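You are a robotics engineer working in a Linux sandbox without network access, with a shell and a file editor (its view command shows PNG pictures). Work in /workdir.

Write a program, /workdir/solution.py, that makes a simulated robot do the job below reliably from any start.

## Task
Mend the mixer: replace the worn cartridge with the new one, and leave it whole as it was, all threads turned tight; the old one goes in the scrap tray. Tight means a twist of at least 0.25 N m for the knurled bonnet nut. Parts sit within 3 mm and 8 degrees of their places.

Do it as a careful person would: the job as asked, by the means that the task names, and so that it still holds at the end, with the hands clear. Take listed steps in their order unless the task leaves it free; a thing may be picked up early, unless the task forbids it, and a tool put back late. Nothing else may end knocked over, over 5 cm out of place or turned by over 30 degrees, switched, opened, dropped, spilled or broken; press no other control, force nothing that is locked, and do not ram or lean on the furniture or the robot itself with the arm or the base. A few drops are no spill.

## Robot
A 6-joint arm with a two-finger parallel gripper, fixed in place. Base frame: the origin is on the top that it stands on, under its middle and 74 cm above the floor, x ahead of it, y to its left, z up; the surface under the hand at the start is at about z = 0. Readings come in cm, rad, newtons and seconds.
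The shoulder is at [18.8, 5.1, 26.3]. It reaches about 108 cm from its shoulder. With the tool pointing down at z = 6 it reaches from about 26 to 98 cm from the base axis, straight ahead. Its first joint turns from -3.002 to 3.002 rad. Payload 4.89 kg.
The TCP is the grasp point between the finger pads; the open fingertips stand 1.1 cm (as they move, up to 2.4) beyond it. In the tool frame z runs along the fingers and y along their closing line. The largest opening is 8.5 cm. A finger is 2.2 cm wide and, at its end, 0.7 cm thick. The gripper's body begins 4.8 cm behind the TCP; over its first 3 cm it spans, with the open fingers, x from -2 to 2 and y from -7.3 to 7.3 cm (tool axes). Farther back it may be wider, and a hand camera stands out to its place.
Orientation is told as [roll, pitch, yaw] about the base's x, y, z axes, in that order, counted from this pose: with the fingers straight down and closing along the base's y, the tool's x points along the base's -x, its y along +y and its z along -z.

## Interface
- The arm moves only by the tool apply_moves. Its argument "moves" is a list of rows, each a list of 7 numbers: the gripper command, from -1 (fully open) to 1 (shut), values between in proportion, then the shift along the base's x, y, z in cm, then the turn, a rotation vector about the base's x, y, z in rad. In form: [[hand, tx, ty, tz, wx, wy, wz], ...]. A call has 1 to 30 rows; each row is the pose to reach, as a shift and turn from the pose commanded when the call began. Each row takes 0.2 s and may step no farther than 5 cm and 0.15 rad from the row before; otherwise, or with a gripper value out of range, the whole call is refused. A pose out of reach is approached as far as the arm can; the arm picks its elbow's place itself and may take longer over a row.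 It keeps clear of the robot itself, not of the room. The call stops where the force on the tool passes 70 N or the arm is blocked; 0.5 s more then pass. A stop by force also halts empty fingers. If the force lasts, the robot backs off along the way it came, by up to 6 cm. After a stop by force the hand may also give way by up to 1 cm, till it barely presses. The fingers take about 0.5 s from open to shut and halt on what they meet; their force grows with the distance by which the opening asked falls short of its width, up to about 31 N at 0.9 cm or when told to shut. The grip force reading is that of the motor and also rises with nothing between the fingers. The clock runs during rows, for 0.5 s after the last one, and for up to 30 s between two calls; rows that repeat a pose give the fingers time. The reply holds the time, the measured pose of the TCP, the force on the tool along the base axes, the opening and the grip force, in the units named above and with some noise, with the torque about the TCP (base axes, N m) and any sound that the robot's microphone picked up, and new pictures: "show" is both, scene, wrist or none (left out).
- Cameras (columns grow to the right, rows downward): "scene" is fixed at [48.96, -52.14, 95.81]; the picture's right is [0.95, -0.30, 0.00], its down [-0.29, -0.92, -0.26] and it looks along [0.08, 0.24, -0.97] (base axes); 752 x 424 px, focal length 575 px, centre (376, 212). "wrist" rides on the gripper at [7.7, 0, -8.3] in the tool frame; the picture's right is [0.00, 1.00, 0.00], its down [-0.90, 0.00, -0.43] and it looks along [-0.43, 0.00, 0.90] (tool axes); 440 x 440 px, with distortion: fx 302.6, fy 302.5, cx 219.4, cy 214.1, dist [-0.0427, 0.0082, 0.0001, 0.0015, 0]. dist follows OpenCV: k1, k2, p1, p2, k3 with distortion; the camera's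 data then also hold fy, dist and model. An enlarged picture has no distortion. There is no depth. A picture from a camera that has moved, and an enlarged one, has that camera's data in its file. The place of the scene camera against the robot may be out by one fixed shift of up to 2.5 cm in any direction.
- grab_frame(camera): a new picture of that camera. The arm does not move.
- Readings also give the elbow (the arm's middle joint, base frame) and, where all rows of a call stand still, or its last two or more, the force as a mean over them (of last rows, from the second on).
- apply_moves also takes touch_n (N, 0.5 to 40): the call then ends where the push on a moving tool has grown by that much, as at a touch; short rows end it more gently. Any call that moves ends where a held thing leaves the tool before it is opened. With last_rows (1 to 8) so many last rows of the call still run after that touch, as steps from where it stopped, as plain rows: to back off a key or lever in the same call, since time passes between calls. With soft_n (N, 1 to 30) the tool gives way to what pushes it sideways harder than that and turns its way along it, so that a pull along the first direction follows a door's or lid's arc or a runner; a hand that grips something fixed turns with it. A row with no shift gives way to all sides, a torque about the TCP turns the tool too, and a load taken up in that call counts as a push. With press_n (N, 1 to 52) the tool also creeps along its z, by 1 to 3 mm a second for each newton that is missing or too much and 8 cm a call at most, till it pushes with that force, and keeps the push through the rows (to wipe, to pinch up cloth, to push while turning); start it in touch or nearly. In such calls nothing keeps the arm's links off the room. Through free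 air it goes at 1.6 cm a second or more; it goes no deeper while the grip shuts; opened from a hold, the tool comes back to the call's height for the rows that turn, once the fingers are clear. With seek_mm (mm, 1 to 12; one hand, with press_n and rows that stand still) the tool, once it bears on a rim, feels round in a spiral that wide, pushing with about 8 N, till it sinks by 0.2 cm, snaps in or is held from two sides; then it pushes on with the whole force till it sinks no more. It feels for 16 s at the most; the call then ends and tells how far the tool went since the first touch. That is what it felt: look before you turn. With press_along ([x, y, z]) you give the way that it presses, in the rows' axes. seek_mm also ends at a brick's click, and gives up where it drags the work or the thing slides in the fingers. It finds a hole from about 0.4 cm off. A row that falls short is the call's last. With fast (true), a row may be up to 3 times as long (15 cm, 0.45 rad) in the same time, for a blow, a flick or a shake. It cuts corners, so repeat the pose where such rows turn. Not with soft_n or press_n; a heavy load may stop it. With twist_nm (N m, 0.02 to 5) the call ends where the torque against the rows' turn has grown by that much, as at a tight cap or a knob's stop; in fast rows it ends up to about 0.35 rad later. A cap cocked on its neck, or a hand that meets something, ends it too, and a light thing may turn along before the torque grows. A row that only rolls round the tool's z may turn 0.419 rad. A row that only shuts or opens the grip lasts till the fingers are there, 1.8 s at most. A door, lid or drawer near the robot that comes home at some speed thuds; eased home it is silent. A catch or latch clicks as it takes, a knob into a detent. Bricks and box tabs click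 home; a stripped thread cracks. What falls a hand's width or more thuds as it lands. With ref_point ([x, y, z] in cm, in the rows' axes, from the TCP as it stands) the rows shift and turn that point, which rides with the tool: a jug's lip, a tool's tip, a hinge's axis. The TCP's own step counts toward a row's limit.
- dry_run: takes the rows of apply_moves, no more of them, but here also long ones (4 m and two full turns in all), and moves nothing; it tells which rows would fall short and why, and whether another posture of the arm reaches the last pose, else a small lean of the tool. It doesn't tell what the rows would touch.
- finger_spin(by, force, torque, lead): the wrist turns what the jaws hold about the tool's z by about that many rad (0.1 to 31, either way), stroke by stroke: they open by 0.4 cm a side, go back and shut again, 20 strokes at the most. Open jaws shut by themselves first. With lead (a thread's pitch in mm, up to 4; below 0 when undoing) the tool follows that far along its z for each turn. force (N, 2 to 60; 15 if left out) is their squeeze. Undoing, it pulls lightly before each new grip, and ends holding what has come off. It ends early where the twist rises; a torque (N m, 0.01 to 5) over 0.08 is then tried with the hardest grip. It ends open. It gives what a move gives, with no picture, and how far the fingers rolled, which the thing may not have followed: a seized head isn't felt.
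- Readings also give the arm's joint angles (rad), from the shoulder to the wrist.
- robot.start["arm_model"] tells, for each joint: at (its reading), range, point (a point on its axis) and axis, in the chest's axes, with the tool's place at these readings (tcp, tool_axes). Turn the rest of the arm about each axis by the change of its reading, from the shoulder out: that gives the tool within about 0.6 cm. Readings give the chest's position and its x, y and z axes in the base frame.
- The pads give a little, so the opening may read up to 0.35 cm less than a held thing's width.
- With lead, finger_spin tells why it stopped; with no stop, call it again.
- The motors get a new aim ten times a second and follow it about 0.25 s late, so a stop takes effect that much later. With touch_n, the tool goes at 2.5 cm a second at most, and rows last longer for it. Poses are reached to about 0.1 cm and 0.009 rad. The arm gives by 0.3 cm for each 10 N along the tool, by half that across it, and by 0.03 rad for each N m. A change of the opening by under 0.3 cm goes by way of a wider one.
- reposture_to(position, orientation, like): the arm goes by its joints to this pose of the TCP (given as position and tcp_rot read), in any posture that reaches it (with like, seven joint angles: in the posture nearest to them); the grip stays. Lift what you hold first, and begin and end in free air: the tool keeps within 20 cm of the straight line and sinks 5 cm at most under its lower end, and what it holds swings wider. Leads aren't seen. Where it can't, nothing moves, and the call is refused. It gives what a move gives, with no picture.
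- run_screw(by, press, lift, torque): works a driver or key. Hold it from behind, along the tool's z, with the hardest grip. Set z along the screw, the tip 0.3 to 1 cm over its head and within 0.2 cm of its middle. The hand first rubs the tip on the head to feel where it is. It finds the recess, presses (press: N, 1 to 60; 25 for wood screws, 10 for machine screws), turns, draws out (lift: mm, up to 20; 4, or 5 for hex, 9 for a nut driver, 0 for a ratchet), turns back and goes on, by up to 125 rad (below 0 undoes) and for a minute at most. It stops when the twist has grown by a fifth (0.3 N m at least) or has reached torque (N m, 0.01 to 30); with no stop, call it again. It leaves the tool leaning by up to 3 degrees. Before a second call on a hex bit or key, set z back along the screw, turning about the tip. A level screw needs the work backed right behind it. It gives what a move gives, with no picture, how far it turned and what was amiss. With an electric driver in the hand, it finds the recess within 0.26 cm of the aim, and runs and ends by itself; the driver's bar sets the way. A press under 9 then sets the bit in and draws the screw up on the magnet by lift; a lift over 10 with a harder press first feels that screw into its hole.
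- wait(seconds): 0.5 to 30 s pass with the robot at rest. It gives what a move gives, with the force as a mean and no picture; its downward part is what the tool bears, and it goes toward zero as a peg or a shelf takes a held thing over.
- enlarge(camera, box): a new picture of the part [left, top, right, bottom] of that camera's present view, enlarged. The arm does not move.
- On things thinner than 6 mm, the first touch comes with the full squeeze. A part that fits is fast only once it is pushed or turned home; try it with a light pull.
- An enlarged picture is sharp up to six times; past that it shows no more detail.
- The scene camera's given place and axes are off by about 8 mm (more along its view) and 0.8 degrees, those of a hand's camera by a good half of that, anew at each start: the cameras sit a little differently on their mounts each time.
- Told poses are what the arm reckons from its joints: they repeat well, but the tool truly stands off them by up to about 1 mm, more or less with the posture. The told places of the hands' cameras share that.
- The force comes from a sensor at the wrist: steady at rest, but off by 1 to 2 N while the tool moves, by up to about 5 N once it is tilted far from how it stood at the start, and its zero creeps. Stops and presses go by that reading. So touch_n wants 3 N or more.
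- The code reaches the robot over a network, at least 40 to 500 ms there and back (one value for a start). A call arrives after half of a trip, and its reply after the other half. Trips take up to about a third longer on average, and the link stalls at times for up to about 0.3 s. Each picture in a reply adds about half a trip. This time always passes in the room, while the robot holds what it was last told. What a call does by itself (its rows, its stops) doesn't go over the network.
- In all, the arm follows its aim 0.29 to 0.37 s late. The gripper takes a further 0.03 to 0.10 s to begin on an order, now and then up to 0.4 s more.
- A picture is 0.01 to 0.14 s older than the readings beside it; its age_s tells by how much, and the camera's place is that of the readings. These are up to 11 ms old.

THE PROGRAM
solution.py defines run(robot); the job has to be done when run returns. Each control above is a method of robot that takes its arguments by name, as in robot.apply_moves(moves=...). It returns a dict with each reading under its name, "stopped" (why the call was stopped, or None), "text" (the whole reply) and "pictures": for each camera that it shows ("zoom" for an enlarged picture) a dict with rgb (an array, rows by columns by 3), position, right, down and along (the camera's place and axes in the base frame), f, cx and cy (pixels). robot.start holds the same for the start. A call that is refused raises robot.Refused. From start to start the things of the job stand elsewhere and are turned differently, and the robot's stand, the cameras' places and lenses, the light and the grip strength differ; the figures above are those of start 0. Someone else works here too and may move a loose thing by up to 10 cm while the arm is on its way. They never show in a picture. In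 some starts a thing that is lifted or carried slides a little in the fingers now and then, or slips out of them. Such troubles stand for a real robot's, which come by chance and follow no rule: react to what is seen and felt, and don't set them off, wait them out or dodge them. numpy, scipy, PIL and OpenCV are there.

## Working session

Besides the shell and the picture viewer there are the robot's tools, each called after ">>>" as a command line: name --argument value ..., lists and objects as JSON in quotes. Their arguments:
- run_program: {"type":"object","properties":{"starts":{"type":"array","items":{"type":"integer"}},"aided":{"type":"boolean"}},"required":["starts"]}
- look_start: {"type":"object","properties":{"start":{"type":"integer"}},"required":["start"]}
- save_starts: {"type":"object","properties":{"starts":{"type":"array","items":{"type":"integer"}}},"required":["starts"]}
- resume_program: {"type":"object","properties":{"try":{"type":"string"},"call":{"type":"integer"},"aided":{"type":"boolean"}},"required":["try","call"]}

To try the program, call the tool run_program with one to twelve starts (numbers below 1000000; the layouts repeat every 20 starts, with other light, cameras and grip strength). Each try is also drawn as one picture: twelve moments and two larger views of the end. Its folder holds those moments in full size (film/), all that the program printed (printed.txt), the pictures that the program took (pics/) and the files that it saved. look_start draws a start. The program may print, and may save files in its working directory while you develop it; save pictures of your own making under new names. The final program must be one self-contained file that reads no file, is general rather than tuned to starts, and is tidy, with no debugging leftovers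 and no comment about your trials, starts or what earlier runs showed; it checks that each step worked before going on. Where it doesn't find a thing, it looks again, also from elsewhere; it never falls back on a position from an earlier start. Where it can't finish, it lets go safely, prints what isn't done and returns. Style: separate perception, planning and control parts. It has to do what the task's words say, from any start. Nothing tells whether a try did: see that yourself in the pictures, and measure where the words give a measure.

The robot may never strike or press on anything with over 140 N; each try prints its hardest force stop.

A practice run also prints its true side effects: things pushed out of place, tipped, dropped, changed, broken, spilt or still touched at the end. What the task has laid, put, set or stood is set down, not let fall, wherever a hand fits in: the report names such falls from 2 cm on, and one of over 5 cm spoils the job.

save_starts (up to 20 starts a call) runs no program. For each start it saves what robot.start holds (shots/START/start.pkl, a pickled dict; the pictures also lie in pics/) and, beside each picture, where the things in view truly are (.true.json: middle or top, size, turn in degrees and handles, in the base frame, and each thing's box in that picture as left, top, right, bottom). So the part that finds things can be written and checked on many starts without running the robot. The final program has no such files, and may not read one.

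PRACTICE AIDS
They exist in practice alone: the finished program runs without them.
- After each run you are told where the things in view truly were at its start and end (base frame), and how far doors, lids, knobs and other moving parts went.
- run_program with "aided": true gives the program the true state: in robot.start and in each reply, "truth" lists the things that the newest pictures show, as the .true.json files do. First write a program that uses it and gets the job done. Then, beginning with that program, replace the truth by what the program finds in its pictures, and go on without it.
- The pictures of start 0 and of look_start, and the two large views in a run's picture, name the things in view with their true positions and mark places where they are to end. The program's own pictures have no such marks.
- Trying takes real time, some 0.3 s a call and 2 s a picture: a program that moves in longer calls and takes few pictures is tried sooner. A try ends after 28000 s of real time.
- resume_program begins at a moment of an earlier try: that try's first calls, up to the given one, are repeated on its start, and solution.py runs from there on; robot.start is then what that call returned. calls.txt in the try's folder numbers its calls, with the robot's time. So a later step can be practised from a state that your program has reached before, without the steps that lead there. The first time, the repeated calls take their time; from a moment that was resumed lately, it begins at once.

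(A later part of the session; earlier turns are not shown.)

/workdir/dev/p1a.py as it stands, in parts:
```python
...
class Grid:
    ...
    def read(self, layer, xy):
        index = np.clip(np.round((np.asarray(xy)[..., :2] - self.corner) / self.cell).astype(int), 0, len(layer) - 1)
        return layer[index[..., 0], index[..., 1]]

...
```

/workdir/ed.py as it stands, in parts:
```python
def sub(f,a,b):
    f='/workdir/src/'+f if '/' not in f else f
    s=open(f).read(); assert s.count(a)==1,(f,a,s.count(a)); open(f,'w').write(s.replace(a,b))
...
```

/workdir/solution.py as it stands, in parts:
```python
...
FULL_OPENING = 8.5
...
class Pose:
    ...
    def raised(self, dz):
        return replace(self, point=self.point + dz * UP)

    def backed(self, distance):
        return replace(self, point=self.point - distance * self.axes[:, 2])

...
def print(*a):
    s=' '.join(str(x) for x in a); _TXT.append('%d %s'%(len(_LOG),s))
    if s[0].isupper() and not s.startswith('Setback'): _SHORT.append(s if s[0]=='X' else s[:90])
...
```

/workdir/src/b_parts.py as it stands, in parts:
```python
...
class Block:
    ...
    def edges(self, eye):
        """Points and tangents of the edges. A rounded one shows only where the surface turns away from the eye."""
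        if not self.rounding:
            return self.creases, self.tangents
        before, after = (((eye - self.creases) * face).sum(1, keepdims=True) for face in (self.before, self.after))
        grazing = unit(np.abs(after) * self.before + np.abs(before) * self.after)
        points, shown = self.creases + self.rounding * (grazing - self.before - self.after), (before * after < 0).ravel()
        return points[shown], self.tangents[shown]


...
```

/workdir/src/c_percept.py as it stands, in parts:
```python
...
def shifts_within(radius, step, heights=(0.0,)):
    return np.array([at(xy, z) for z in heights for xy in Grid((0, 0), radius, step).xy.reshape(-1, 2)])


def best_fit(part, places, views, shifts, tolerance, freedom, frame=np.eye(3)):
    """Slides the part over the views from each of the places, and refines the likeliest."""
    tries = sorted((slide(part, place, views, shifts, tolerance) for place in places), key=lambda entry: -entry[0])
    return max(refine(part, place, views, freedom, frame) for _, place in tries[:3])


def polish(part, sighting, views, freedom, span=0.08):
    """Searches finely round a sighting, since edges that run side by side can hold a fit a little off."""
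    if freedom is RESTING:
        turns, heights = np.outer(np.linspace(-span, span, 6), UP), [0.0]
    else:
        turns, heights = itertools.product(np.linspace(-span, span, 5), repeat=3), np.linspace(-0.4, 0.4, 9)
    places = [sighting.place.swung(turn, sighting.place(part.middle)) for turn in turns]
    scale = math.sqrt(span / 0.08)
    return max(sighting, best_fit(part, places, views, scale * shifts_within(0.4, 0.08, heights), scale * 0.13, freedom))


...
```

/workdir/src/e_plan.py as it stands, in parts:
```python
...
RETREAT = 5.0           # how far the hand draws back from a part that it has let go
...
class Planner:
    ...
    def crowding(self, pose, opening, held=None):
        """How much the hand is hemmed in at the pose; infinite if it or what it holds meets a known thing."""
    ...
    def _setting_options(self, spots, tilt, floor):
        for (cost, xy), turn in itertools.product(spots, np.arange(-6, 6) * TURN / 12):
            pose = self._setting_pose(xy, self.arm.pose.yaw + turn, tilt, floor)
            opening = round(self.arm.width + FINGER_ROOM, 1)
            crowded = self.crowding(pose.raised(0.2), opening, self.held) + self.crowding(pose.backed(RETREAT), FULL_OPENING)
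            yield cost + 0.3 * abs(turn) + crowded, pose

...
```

```bash
cd /workdir && sed -n 230,500p src/g_job.py; cat dev/inj.py; cat ed.py; cat tr.sh
```

```text
        views = self._close_ups(poses, at(spot, part.height / 2), part.radius + 3.5)
        sighting = find_resting(part, views, spot, 3.0)
        if not sighting.sure and min(sighting.colour, sighting.surroundings) > 0.5:
            sighting = find_propped(part, views, sighting)
        dbg("rest", part, sighting, views)  #DEV
        possible = apart(sighting.place(part.middle), self.bench.mixer.origin) > BODY_RADIUS
        return settled(part, sighting.place) if sighting.sure and possible else None

    def _spots(self, part):
        """Points where the part may lie; more of the bench is searched as they run out."""
        bench = self.bench
        if part in bench.places:
            yield bench.places.pop(part)(part.middle)
        else:
            yield from itertools.islice(likely_spots(part, self.views, self.views, bench.grid, bench.ruled_out()), 1)
        yield from likely_spots(part, self._tour(), self.views, bench.grid, bench.ruled_out())
        views = self._wide_tour()
        yield from likely_spots(part, views, [], bench.grid, bench.ruled_out() | (widened(bench.known(part), 3) > 0))

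    def find(self, part):
        """Finds the part wherever it is, and notes its place."""
        last = self.bench.places.get(part)
        place = self.on_mixer(part) if last and self.bench.on_mixer(last, within=8.0) else None
        place = place or next(filter(None, (self.near(part, spot) for spot in self._spots(part))), None)
        place = place or self.on_mixer(part)
        if place is None:
            raise Trouble(f"the {part.name} is nowhere to be seen")
        if last and not part.keyed and place.slant < 0.06:
            place = Place.upright(place.origin, last.yaw)
        self.bench.note(part, place)
        return place

    def find_tray(self):
        """Looks at the tray where it was, else all over the bench, and notes its place."""
        for search in (self._tour, self._wide_tour, list):
            if self.bench.tray is not None:
                self._go(Pose(at(self.bench.tray.origin, LOOK_HEIGHT), self.arm.pose.yaw))
                tray = find_tray([self.glance()], Grid(self.bench.tray.origin, 20, 0.25))
                if tray is not None:
                    self.bench.note_tray(tray)
                    return
            views = search()
            self.bench.tray = find_tray(views, self.bench.grid) if views else None
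        raise Trouble("the scrap tray is nowhere to be seen")


class Fitter:
    """Does the steps of the job, each with its checks."""

    ATTEMPTS = 6
    TIGHT = 0.35    # N m, with a margin over the 0.25 that is asked

    def __init__(self, hand, scout):
        self.hand, self.scout, self.arm, self.bench = hand, scout, hand.arm, hand.bench
        self.untouched = set(self.bench.places)

    def bring(self, part, deliver):
        """Fetches the part and delivers it, beginning again after each setback."""
        for _ in range(self.ATTEMPTS):
            try:
                if self.hand.part is None:
                    self.fetch(part)
                deliver(self, part)
                return
            except (Setback, self.arm.robot.Refused) as setback:
                print(f"Setback with the {part.name}: {setback}.")
        raise Trouble(f"too many setbacks with the {part.name}")

    def fetch(self, part):
        """Ends with the part in the hand, held from above. A part that has fallen over is stood up first."""
        for _ in range(6):
            place = self.bench.places[part] if part in self.untouched else self.scout.find(part)
            self.untouched.discard(part)
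            if self.bench.on_mixer(place) and place.slant < 0.35:
                self.take_off(part, place)
                return
            planner = self.hand.planner(part)
            grip = planner.carrying_grip(place)
            if grip is not None:
                self.pick_up(part, place, grip)
                return
            grip = planner.righting_grip(place)
            if grip is None:
                raise Trouble(f"the {part.name} lies where the hand cannot get at it")
            print("righting", round(math.degrees(place.slant)), grip.poses[0].point.round(1), np.degrees([grip.poses[0].yaw, grip.poses[0].tilt, grip.tilt_after]).round())  #DEV
            self.pick_up(part, place, grip)
            self.park(part, grip.tilt_after)
        raise Setback("it does not stay upright")

    def pick_up(self, part, place, grip):
        self.hand.grasp(grip)
        self.hand.hold(part, grip.poses[-1].place.inverse @ place)
        self.hand.move(self.arm.pose.raised(1.5), step=0.5)

    def take_off(self, part, place):
        """Takes the part off the mixer."""
        place = Place.upright(place.origin, place.yaw if part.keyed else self.bench.mixer.yaw)
        pose = self.hand.planner(part).grip_pose(place, place.yaw, 0.0, 0.0, part.width)
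        self.hand.grasp(Grip((pose,), part.width))
        if part is NUT:
            self.unscrew()
        self.hand.hold(part, pose.place.inverse @ place)
        self.hand.move(self.arm.pose.raised(3.5), step=0.4)
        self.hand.check_load()

    def park(self, part, tilt=None):
        """Sets the held part down on a spot of the bench that is seen to be free."""
        for looks_left in (3, 2, 1, 0):
            held = self.hand.held
            pose = self.hand.planner().parking_pose(level_tilt(held) if tilt is None else tilt)
            if pose is None:
                raise Trouble(f"there is no free spot for the {part.name}")
            pose = self.hand.travel(pose)
            footprint = (pose.place @ held)(part.middle + 1.3 * (part.hull - part.middle))
            blind = abs(pose.tilt) > 0.3 or self.arm.pose.point[2] < pose.point[2] + 6
            if (blind or not looks_left or is_bare(self.scout.glance(), footprint)) and self.hand.set_down(pose):
                return
            print("spot refused", pose.point.round(1))  #DEV
            self.bench.shunned[self.bench.grid.index(footprint)] = True
        raise Trouble(f"there is no free spot for the {part.name}")

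    def scrap(self, part):
        """Sets the held part down in the tray."""
        self.scout.find_tray()
        self.hand.check_load()
        pose = self.hand.planner().scrapping_pose()
        if pose is None:
            raise Trouble("the hand cannot get at the scrap tray")
        if not self.hand.set_down(self.hand.travel(pose)):
            raise Setback("it met something over the tray")
        self.scout.find_tray()
        seen = self.scout.near(part, self.bench.places[part](part.middle))
        if seen is not None:
            self.bench.note(part, seen)
        if not self.bench.in_tray(part):
            raise Setback("it is not in the tray")

    def fit(self, part):
        """Puts the held part in its seat, and looks whether it sits there."""
        self.hand.travel(self.hand.planner().fitting_pose(self.hand.held))
        self.hand.check_load()
        if not self.insert(part):
            self.hand.move(self.arm.pose.raised(3.5), step=0.4)
            self.park(part)
            raise Setback("it did not go into its seat")
        screwed = part is not NUT or self.screw_on()
        self.hand.release()
        place = self.scout.on_mixer(part)
        if place is not None:
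            self.bench.note(part, place)
        seat, place = self.bench.seat(part), self.bench.places[part]
        turned_by = abs(wrap(place.yaw - seat.yaw)) if part.keyed else 0.0
        if not screwed or place.origin[2] - part.seat > 0.25 or max(turned_by, place.slant) > 0.12:
            raise Setback("it does not sit fast in its seat")

    def insert(self, part):
        """Lowers the held part onto its seat, feeling round where it catches. Tells whether it got there."""
        goal = self.hand.planner().fitting_pose(self.hand.held).wound_near(self.arm.pose.yaw)
        landing = part.seat + (THREAD_TURNS * THREAD_LEAD if part is NUT else 0.0)
        push = 8 if part in (DOME, LEVER) else 4

        def is_home():
            return self.hand.load.origin[2] < landing + 0.3

        self.hand.move(goal.raised(4.4), step=1.0)
        self.arm.settle()
        for turn, reach_mm in ((0.0, 2), (0.05, 2), (-0.05, 3), (0.0, 4), (0.0, 0)):
            self.hand.try_move(self.arm.pose.at_height(goal.point[2] - 0.6), step=0.15, touch_n=push)
            print("in", part.name, round(self.hand.load.origin[2] - landing, 2), self.arm.sounds)  #DEV
            if is_home() or self.hand.check_load() and is_home():
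                return True
            if reach_mm and part.keyed:
                self.hand.move(replace(self.arm.pose.raised(0.1), yaw=goal.yaw + turn))
            if reach_mm:
                self.arm.seek(reach_mm)
        return False

    def _regrip(self, yaw, lift=0.0):
        """Takes the nut afresh at the yaw. Gives the twist that is read while the fingers are off it."""
        self.arm.fingers(NUT.width + 1.4)
        self.arm.glide(Pose(at(self.bench.mixer.origin, self.arm.pose.point[2] + lift), self.arm.pose.yaw))
        self.arm.roll(yaw)
        zero = self.arm.twist
        self.arm.squeeze(NUT.width)
        return zero

    def _stroke(self, yaw, press=0.0, **options):
        """Turns the nut to the yaw, following the thread. Tells whether it got there."""
        start = self.arm.pose
        rise = (yaw - start.yaw) * THREAD_LEAD / TURN - press
        return self.arm.glide(Pose(at(self.bench.mixer.origin, start.point[2] + rise), yaw), turn=0.12, **options)

    def unscrew(self):
        """Undoes the gripped nut stroke by stroke, till it follows a light pull."""
        for _ in range(7):
            low, high = self.arm.wrist_range()
            self._stroke(high)
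            before = self.arm.hand.origin[2]
            self.arm.glide(self.arm.pose.raised(0.35), rest=2)
            print("pull", round(self.arm.hand.origin[2] - before, 2))  #DEV
            if self.arm.hand.origin[2] > before + 0.25:
                return
            self.arm.glide(self.arm.pose.raised(-0.35))
            self._regrip(low)
        self.arm.fingers(NUT.width + FINGER_ROOM)
        raise Setback("it does not come off")

    def screw_on(self):
        """Runs the nut down and tightens it. Tells whether it then bears the twist that is asked."""
        for _ in range(7):
            low, high = self.arm.wrist_range()
            stopped = not self._stroke(low, press=0.12, twist_nm=self.TIGHT)
            resists = stopped or abs(self.arm.twist) > self.TIGHT / 2
            zero = self._regrip(high, lift=0.0 if stopped else 0.12)
            if resists and self._holds_twist(zero):
                return True
        return False

    def _holds_twist(self, zero):
        """Turns on in small steps till the twist, whose single readings scatter, has shown four times that it is tight."""
        shown = 0
        for _ in range(30):
            self.arm.glide(replace(self.arm.pose, yaw=self.arm.pose.yaw - 0.04), rest=2)
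            shown += self.arm.twist - zero > self.TIGHT
            print("twist", round(self.arm.twist - zero, 2), self.arm.sounds)  #DEV
            if shown == 4:
                return True
        return False

    def withdraw(self):
        """Sets down whatever is still held, and takes the hand clear."""
        if self.hand.part is not None:
            self.park(self.hand.part)
        self.arm.fingers(min(self.arm.width + FINGER_ROOM, FULL_OPENING))
        self.arm.glide(self.arm.pose.at_height(SURVEY_HEIGHT))


STEPS = (("take off the lever", LEVER, Fitter.park),
         ("take off the dome", DOME, Fitter.park),
         ("undo the bonnet nut", NUT, Fitter.park),
         ("put the worn cartridge in the scrap tray", WORN, Fitter.scrap),
         ("fit the new cartridge", NEW, Fitter.fit),
         ("tighten the bonnet nut", NUT, Fitter.fit),
         ("fit the dome", DOME, Fitter.fit),
         ("fit the lever", LEVER, Fitter.fit))


def run(robot):
    arm = Arm(robot)
    eyes = Eyes(robot, arm)
    found = next(filter(None, (study_mixer(arm, eyes, guess) for guess in mixer_guesses(arm, eyes))), None)
    if found is None:
        print("Nothing is done: the mixer is nowhere to be seen.")
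        return
    mixer, survey = found
    hand = Hand(arm, eyes, Bench(mixer))
    fitter = Fitter(hand, Scout(hand, survey))
    robot.fitter = fitter  #DEV
    steps = list(STEPS)
    try:
        while steps:
            fitter.bring(*steps[0][1:])
            steps.pop(0)
        print("The mixer is mended.")
    except Trouble as trouble:
        print(f"Stopped, since {trouble}. Not done: {'; '.join(step[0] for step in steps)}.")
    try:
        fitter.withdraw()
    except (Trouble, Setback, robot.Refused) as trouble:
        print(f"The hand could not be taken clear: {trouble}.")


import zlib as _zlib
_INJ=dict(rng=None,left=None,done=set(),P=0.7,parts=None,span=None)
_hold0,_send0,_init0=Hand.hold,Arm._send,Arm.__init__
def _init(self,robot):
    _init0(self,robot); _INJ['rng']=np.random.default_rng(_zlib.crc32(robot.start['pictures']['wrist']['rgb'][::7,::7].tobytes()))
def _hold(self,part,held):
    _hold0(self,part,held); on=bool(self.bench.on_mixer(self.load)); key=(part.name,on and part is not NEW or part is WORN); r=_INJ['rng']; _INJ['left']=None; _INJ['hand']=self
    if key in _INJ['done'] or (not on and NEW not in self.bench.places): return
    _INJ['done'].add(key)
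    if r.random()<_INJ['P'] and (_INJ['parts'] is None or part.name in _INJ['parts']):
        _INJ['left']=r.uniform(*_INJ['span']) if _INJ['span'] else (r.uniform(0.5,9) if on and r.random()<.5 else r.uniform(2,36))
def _send(self,poses,**o):
    if _INJ['left'] is None or _INJ['hand'].part is None: return _send0(self,poses,**o)
    p=self.pose.point
    for k,q in enumerate(poses):
        _INJ['left']-=np.linalg.norm(q.point-p); p=q.point
        if _INJ['left']<0: break
    else: return _send0(self,poses,**o)
    _INJ['left']=None; g=self.grip; n=[0]; wide=float(np.clip(1-2*(self.width+1.0)/FULL_OPENING,-1,1))
    def row(a,b,share=1.0):
        r=Arm._row(self,a,b,share); n[0]+=1
        if n[0]>k-1: r[0]=wide
        return r
    self._row=row; _send0(self,poses[:k+2]); del self._row
    _send0(self,[self.pose]); self.stopped='the held thing left the tool'
    print('inj',_INJ['hand'].part.name,self.hand.origin.round(1),round(apart(self.hand.origin,_INJ['hand'].bench.mixer.origin),1))
Hand.hold,Arm._send,Arm.__init__=_hold,_send,_init
def sub(f,a,b):
    f='/workdir/src/'+f if '/' not in f else f
    s=open(f).read(); assert s.count(a)==1,(f,a,s.count(a)); open(f,'w').write(s.replace(a,b))
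def block(f,a,b,new):
    f='/workdir/src/'+f; s=open(f).read(); i=s.index(a); j=s.index(b,i); open(f,'w').write(s[:i]+new+s[j:])
#!/bin/bash
for d in "$@"; do echo == $d; grep -vE ' (pull|twist|dry|spot [a-z ]*\[.* e0)' $d/trace.txt | grep -vE '^[0-9]+ (held|mixer|rest) .* c[01]\.[0-9]+ +-?$' | grep -vE ' in [a-z ]+ -?0\.[012]|mixer \[|rest .*UNSURE OFF ([4-9]|[0-9][0-9])\.' | sed 's/  */ /g; s/Setback with the //; s/out of the fingers//' | cut -c1-130 ; done
```

```bash
cd /workdir && python - <<'E'
from ed import *
sub('b_parts.py','''        points, shown = self.creases + self.rounding * (grazing - self.before - self.after), (before * after < 0).ravel()
''','''        points = self.creases + self.rounding * (grazing - self.before - self.after)
        shown = (before * after < 0).ravel()
''')
sub('c_percept.py','''    return max(sighting, best_fit(part, places, views, scale * shifts_within(0.4, 0.08, heights), scale * 0.13, freedom))
''','''    shifts = scale * shifts_within(0.4, 0.08, heights)
    return max(sighting, best_fit(part, places, views, shifts, scale * 0.13, freedom))
''')
sub('e_plan.py','''            crowded = self.crowding(pose.raised(0.2), opening, self.held) + self.crowding(pose.backed(RETREAT), FULL_OPENING)
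''','''            crowded = (self.crowding(pose.raised(0.2), opening, self.held)
                       + self.crowding(pose.backed(RETREAT), FULL_OPENING))
''')
sub('g_job.py','''        """Turns on in small steps till the twist, whose single readings scatter, has shown four times that it is tight."""
''','''        """Turns on in small steps till four readings of the twist, since single ones scatter, show it tight."""
''')
E
./build.sh final; awk 'length>120' solution.py; python -m pyflakes solution.py 2>&1 | head; python - <<'E'
import ast,re,collections
s=open('/workdir/solution.py').read(); t=ast.parse(s)
names=set()
for n in ast.walk(t):
    if isinstance(n,(ast.FunctionDef,ast.ClassDef)): names.add(n.name)
    if isinstance(n,ast.Name) and isinstance(n.ctx,ast.Store): names.add(n.id)
    if isinstance(n,ast.Attribute) and isinstance(n.ctx,ast.Store): names.add(n.attr)
    if isinstance(n,ast.arg): names.add(n.arg)
for n in sorted(names):
    c=len(re.findall(r'\b'+re.escape(n)+r'\b',s))
    if c<2: print('once',n)
E
grep -n "print(\|open(\|truth\|dbg" solution.py; cp solution.py v/final_026.py; ./build.sh dev dev/inj.py
```

```text
1881 solution.py
python3.13: No module named pyflakes
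once __call__
once __lt__
once __matmul__
once __post_init__
1683:                print(f"Setback with the {part.name}: {setback}.")
1865:        print("Nothing is done: the mixer is nowhere to be seen.")
1875:        print("The mixer is mended.")
1877:        print(f"Stopped, since {trouble}. Not done: {'; '.join(step[0] for step in steps)}.")
1881:        print(f"The hand could not be taken clear: {trouble}.")
1964 solution.py
```

>>> run_program --starts '[124,131,132,150,151,152,153,154,155,156,157,158]' --aided true

```text
start 124: the program ran to its end; ended at 1070 s after 545 calls; force stops 0; side effects: mx cartridge was dropped, not set down; mx worn was dropped, not set down; mx nut was dropped, not set down; picture: runs/026_start124/film.png
truly, at the start (base frame, cm): new cartridge middle [54.8, -22.8, 3.3], turned -162.0 degrees; chrome dome middle [44.4, -27.7, 10.0], turned 10.0 degrees; mixer lever middle [45.0, -30.9, 12.8], turned 10.0 degrees; scrap tray top [59.8, -36.9, 0.4], turned 153.0 degrees; mixer leaflet middle [67.6, -9.6, 13.3], turned -49.0 degrees; fill valve leaflet middle [33.7, 22.4, 13.3], turned -45.0 degrees
truly, at the end (base frame, cm): chrome dome middle [44.4, -27.7, 10.0], turned 10.0 degrees; mixer lever middle [44.9, -30.9, 12.8], turned 10.0 degrees; worn cartridge middle [60.1, -37.4, 2.2], turned 60.0 degrees; scrap tray top [60.2, -37.2, 0.4], turned 152.0 degrees; scrap tray middle [60.2, -37.2, 1.3], turned 152.0 degrees; mixer leaflet middle [67.6, -9.6, 13.3], turned -49.0 degrees
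The mixer is mended. cpu 149

start 131: the program ran to its end; ended at 1123 s after 628 calls; force stops 0; side effects: none; picture: runs/026_start131/film.png
truly, at the start (base frame, cm): new cartridge middle [62.4, -36.1, 3.3], turned -23.0 degrees; chrome dome middle [51.5, -27.7, 10.0], turned 10.0 degrees; mixer lever middle [52.0, -30.9, 12.8], turned 10.0 degrees; scrap tray top [73.0, -42.2, 0.4], turned -45.0 degrees; mixer leaflet middle [72.3, -17.9, 13.3], turned -45.0 degrees; yellow lock ring middle [24.6, 4.1, 0.7], turned -45.0 degrees; black float middle [29.6, 10.5, 2.2], turned -45.0 degrees
truly, at the end (base frame, cm): chrome dome middle [51.5, -27.7, 10.0], turned 11.0 degrees; mixer lever middle [52.0, -30.9, 12.8], turned 10.0 degrees; worn cartridge middle [73.3, -42.7, 3.7], turned -1.0 degrees; scrap tray top [73.2, -42.4, 0.4], turned -45.0 degrees; mixer leaflet middle [72.3, -17.8, 13.3], turned -45.0 degrees; scrap tray middle [73.2, -42.4, 1.3], turned -45.0 degrees
The mixer is mended. cpu 121

start 132: the program ran to its end; ended at 1525 s after 686 calls; force stops 0; side effects: none; picture: runs/026_start132/film.png
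truly, at the start (base frame, cm): new cartridge middle [59.5, -32.3, 3.3], turned -131.0 degrees; chrome dome middle [47.9, -24.2, 10.0], turned 10.0 degrees; mixer lever middle [48.5, -27.4, 12.8], turned 10.0 degrees; scrap tray top [69.5, -38.7, 0.4], turned -45.0 degrees; mixer leaflet middle [77.4, -16.5, 13.3], turned -45.0 degrees
truly, at the end (base frame, cm): chrome dome middle [47.9, -24.2, 10.0], turned 10.0 degrees; mixer lever middle [48.5, -27.4, 12.8], turned 10.0 degrees; worn cartridge middle [70.5, -39.3, 3.7], turned 8.0 degrees; scrap tray top [72.0, -40.4, 0.4], turned -41.0 degrees; mixer leaflet middle [77.4, -16.5, 13.3], turned -45.0 degrees; scrap tray middle [72.0, -40.4, 1.3], turned -41.0 degrees
The mixer is mended. cpu 255

start 150: the program ran to its end; ended at 1993 s after 942 calls; force stops 0; side effects: none; picture: runs/026_start150/film.png
truly, at the start (base frame, cm): new cartridge middle [61.8, -34.1, 3.3], turned -119.0 degrees; chrome dome middle [55.0, -17.1, 10.0], turned 10.0 degrees; mixer lever middle [55.6, -20.3, 12.8], turned 10.0 degrees; scrap tray top [72.4, -27.2, 0.4], turned -113.0 degrees
truly, at the end (base frame, cm): chrome dome middle [55.0, -17.1, 10.0], turned 10.0 degrees; mixer lever middle [55.5, -20.3, 12.8], turned 9.0 degrees; worn cartridge middle [72.5, -27.1, 3.7], turned 10.0 degrees; scrap tray top [72.4, -27.2, 0.4], turned -113.0 degrees; mixer leaflet middle [81.6, -5.5, 13.3], turned -34.0 degrees; scrap tray middle [72.4, -27.2, 1.3], turned -113.0 degrees
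The mixer is mended. cpu 244

start 151: the program ran to its end; ended at 1147 s after 627 calls; force stops 0; side effects: mx nut was dropped, not set down; mx dome was dropped, not set down; picture: runs/026_start151/film.png
truly, at the start (base frame, cm): new cartridge middle [62.4, -36.1, 3.3], turned -23.0 degrees; chrome dome middle [51.5, -27.7, 10.0], turned 10.0 degrees; mixer lever middle [52.0, -30.9, 12.8], turned 10.0 degrees; scrap tray top [73.0, -42.2, 0.4], turned -45.0 degrees; fill valve leaflet middle [40.8, 22.4, 13.3], turned -45.0 degrees; black float middle [29.6, 10.5, 2.2], turned -45.0 degrees; yellow lock ring middle [24.6, 4.1, 0.7], turned -45.0 degrees
truly, at the end (base frame, cm): chrome dome middle [51.5, -27.7, 10.0], turned -170.0 degrees; mixer lever middle [52.1, -31.0, 12.7], turned 11.0 degrees; worn cartridge middle [73.0, -42.3, 3.7], turned 40.0 degrees; scrap tray top [73.0, -42.2, 0.4], turned -45.0 degrees; mixer leaflet middle [72.3, -17.9, 13.3], turned -45.0 degrees; scrap tray middle [73.0, -42.2, 1.3], turned -45.0 degrees
The mixer is mended. cpu 137

start 152: the program ran to its end; ended at 843 s after 466 calls; force stops 0; side effects: none; picture: runs/026_start152/film.png
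truly, at the start (base frame, cm): new cartridge middle [59.5, -32.3, 3.3], turned -131.0 degrees; chrome dome middle [47.9, -24.2, 10.0], turned 10.0 degrees; mixer lever middle [48.5, -27.4, 12.8], turned 10.0 degrees; scrap tray top [69.5, -38.7, 0.4], turned -45.0 degrees; mixer leaflet middle [77.4, -16.5, 13.3], turned -45.0 degrees
truly, at the end (base frame, cm): chrome dome middle [47.9, -24.2, 10.0], turned 10.0 degrees; mixer lever middle [48.5, -27.4, 12.8], turned 9.0 degrees; worn cartridge middle [69.5, -38.7, 3.7], turned 10.0 degrees; scrap tray top [69.5, -38.7, 0.4], turned -45.0 degrees; mixer leaflet middle [77.4, -16.5, 13.3], turned -45.0 degrees; scrap tray middle [69.5, -38.7, 1.3], turned -45.0 degrees
The mixer is mended. cpu 112

start 153: the program ran to its end; ended at 674 s after 334 calls; force stops 0; side effects: none; picture: runs/026_start153/film.png
truly, at the start (base frame, cm): new cartridge middle [55.7, -8.9, 3.3], turned -35.0 degrees; chrome dome middle [40.9, -10.0, 10.0], turned 10.0 degrees; mixer lever middle [41.4, -13.2, 12.8], turned 10.0 degrees; scrap tray top [62.4, -24.5, 0.4], turned -45.0 degrees; fill valve leaflet middle [30.2, 40.1, 13.3], turned -45.0 degrees; mixer leaflet middle [65.7, 5.9, 13.3], turned -45.0 degrees
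truly, at the end (base frame, cm): new cartridge middle [55.7, -8.9, 3.3], turned -35.0 degrees; knurled bonnet nut middle [41.0, -17.1, 0.8], turned -40.0 degrees; chrome dome middle [48.5, -29.6, 1.2], turned -167.0 degrees; mixer lever middle [38.5, -32.6, 1.3], turned 10.0 degrees; worn cartridge middle [40.9, -10.2, 10.1], turned 10.0 degrees; scrap tray top [62.4, -24.5, 0.4], turned -45.0 degrees; mixer leaflet middle [65.7, 5.9, 13.3], turned -45.0 degrees; scrap tray middle [62.4, -24.5, 1.3], turned -45.0 degrees
Stopped, since the nut is nowhere to be seen. Not done: undo the bonnet nut; put the worn  cpu 97

start 154: the program ran to its end; ended at 170 s after 65 calls; force stops 0; side effects: none; picture: runs/026_start154/film.png
truly, at the start (base frame, cm): new cartridge middle [64.1, -31.5, 3.3], turned 55.0 degrees; chrome dome middle [47.9, -31.3, 10.0], turned 10.0 degrees; mixer lever middle [48.5, -34.5, 12.8], turned 10.0 degrees; scrap tray top [53.3, -43.1, 0.4], turned -5.0 degrees
truly, at the end (base frame, cm): new cartridge middle [64.1, -31.5, 3.3], turned 55.0 degrees; chrome dome middle [47.9, -31.3, 10.0], turned 10.0 degrees; mixer lever middle [41.5, -31.7, 1.8], turned -49.0 degrees; worn cartridge middle [48.0, -31.4, 10.1], turned 10.0 degrees; scrap tray top [53.3, -43.1, 0.4], turned -5.0 degrees; scrap tray middle [53.3, -43.1, 1.3], turned -5.0 degrees
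Stopped, since the lever lies where the hand cannot get at it. Not done: take off the leve cpu 136

start 155: the program ran to its end; ended at 986 s after 401 calls; force stops 0; side effects: none; picture: runs/026_start155/film.png
truly, at the start (base frame, cm): new cartridge middle [51.4, -30.2, 3.3], turned -30.0 degrees; chrome dome middle [40.9, -24.2, 10.0], turned 10.0 degrees; mixer lever middle [41.4, -27.4, 12.8], turned 10.0 degrees; scrap tray top [62.4, -38.7, 0.4], turned -45.0 degrees; mixer leaflet middle [68.2, -17.7, 13.3], turned -51.0 degrees
truly, at the end (base frame, cm): new cartridge middle [40.9, -25.3, 12.3], turned 9.0 degrees; knurled bonnet nut middle [33.9, -49.2, 0.8], turned 71.0 degrees; chrome dome middle [34.9, -39.2, 1.2], turned -19.0 degrees; mixer lever middle [26.9, -34.2, 1.3], turned 144.0 degrees; worn cartridge middle [63.5, -39.5, 3.7], turned -126.0 degrees; scrap tray top [63.7, -39.5, 0.4], turned -40.0 degrees; mixer leaflet middle [68.2, -17.7, 13.3], turned -51.0 degrees; scrap tray middle [63.7, -39.5, 1.3], turned -40.0 degrees
Stopped, since too many setbacks with the new cartridge. Not done: fit the new cartridge;  cpu 362

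start 156: the program ran to its end; ended at 771 s after 480 calls; force stops 0; side effects: none; picture: runs/026_start156/film.png
truly, at the start (base frame, cm): new cartridge middle [61.8, -30.0, 3.3], turned -61.0 degrees; chrome dome middle [51.5, -20.6, 10.0], turned 10.0 degrees; mixer lever middle [52.0, -23.8, 12.8], turned 10.0 degrees; scrap tray top [73.0, -35.1, 0.4], turned -45.0 degrees; fill valve leaflet middle [40.8, 29.5, 13.3], turned -45.0 degrees; mixer leaflet middle [73.6, -4.9, 13.3], turned -57.0 degrees
truly, at the end (base frame, cm): chrome dome middle [51.5, -20.6, 10.0], turned 5.0 degrees; mixer lever middle [52.0, -23.9, 12.7], turned 8.0 degrees; worn cartridge middle [73.1, -35.2, 3.7], turned 24.0 degrees; scrap tray top [73.0, -35.1, 0.4], turned -45.0 degrees; mixer leaflet middle [73.6, -4.9, 13.3], turned -57.0 degrees; scrap tray middle [73.0, -35.1, 1.3], turned -45.0 degrees
The mixer is mended. cpu 85

start 157: the program ran to its end; ended at 1281 s after 761 calls; force stops 0; side effects: none; picture: runs/026_start157/film.png
truly, at the start (base frame, cm): new cartridge middle [51.6, -17.0, 3.3], turned -147.0 degrees; chrome dome middle [40.9, -24.2, 10.0], turned 10.0 degrees; mixer lever middle [41.4, -27.4, 12.8], turned 10.0 degrees; scrap tray top [59.9, -31.9, 0.4], turned 90.0 degrees; scrap tray middle [59.9, -31.9, 1.3], turned 90.0 degrees; mixer leaflet middle [65.9, -6.1, 13.3], turned -42.0 degrees
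truly, at the end (base frame, cm): new cartridge middle [51.6, -17.0, 3.3], turned -147.0 degrees; chrome dome middle [40.9, -24.2, 10.0], turned 10.0 degrees; mixer lever middle [32.4, -39.7, 1.5], turned 15.0 degrees; worn cartridge middle [40.9, -24.3, 10.1], turned 10.0 degrees; scrap tray top [59.9, -31.9, 0.4], turned 90.0 degrees
Stopped, since too many setbacks with the lever. Not done: take off the lever; take off th cpu 235

start 158: the program ran to its end; ended at 959 s after 528 calls; force stops 0; side effects: none; picture: runs/026_start158/film.png
truly, at the start (base frame, cm): new cartridge middle [69.4, -14.5, 3.3], turned -162.0 degrees; chrome dome middle [55.0, -17.1, 10.0], turned 10.0 degrees; mixer lever middle [55.6, -20.3, 12.8], turned 10.0 degrees; scrap tray top [76.6, -31.6, 0.4], turned -45.0 degrees
truly, at the end (base frame, cm): chrome dome middle [55.0, -17.1, 10.0], turned 10.0 degrees; mixer lever middle [55.7, -20.3, 12.8], turned 12.0 degrees; worn cartridge middle [76.6, -31.6, 3.7], turned -109.0 degrees; scrap tray top [76.6, -31.6, 0.4], turned -45.0 degrees; mixer leaflet middle [86.3, -6.5, 13.3], turned -43.0 degrees; scrap tray middle [76.6, -31.6, 1.3], turned -45.0 degrees
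The mixer is mended. cpu 144
```

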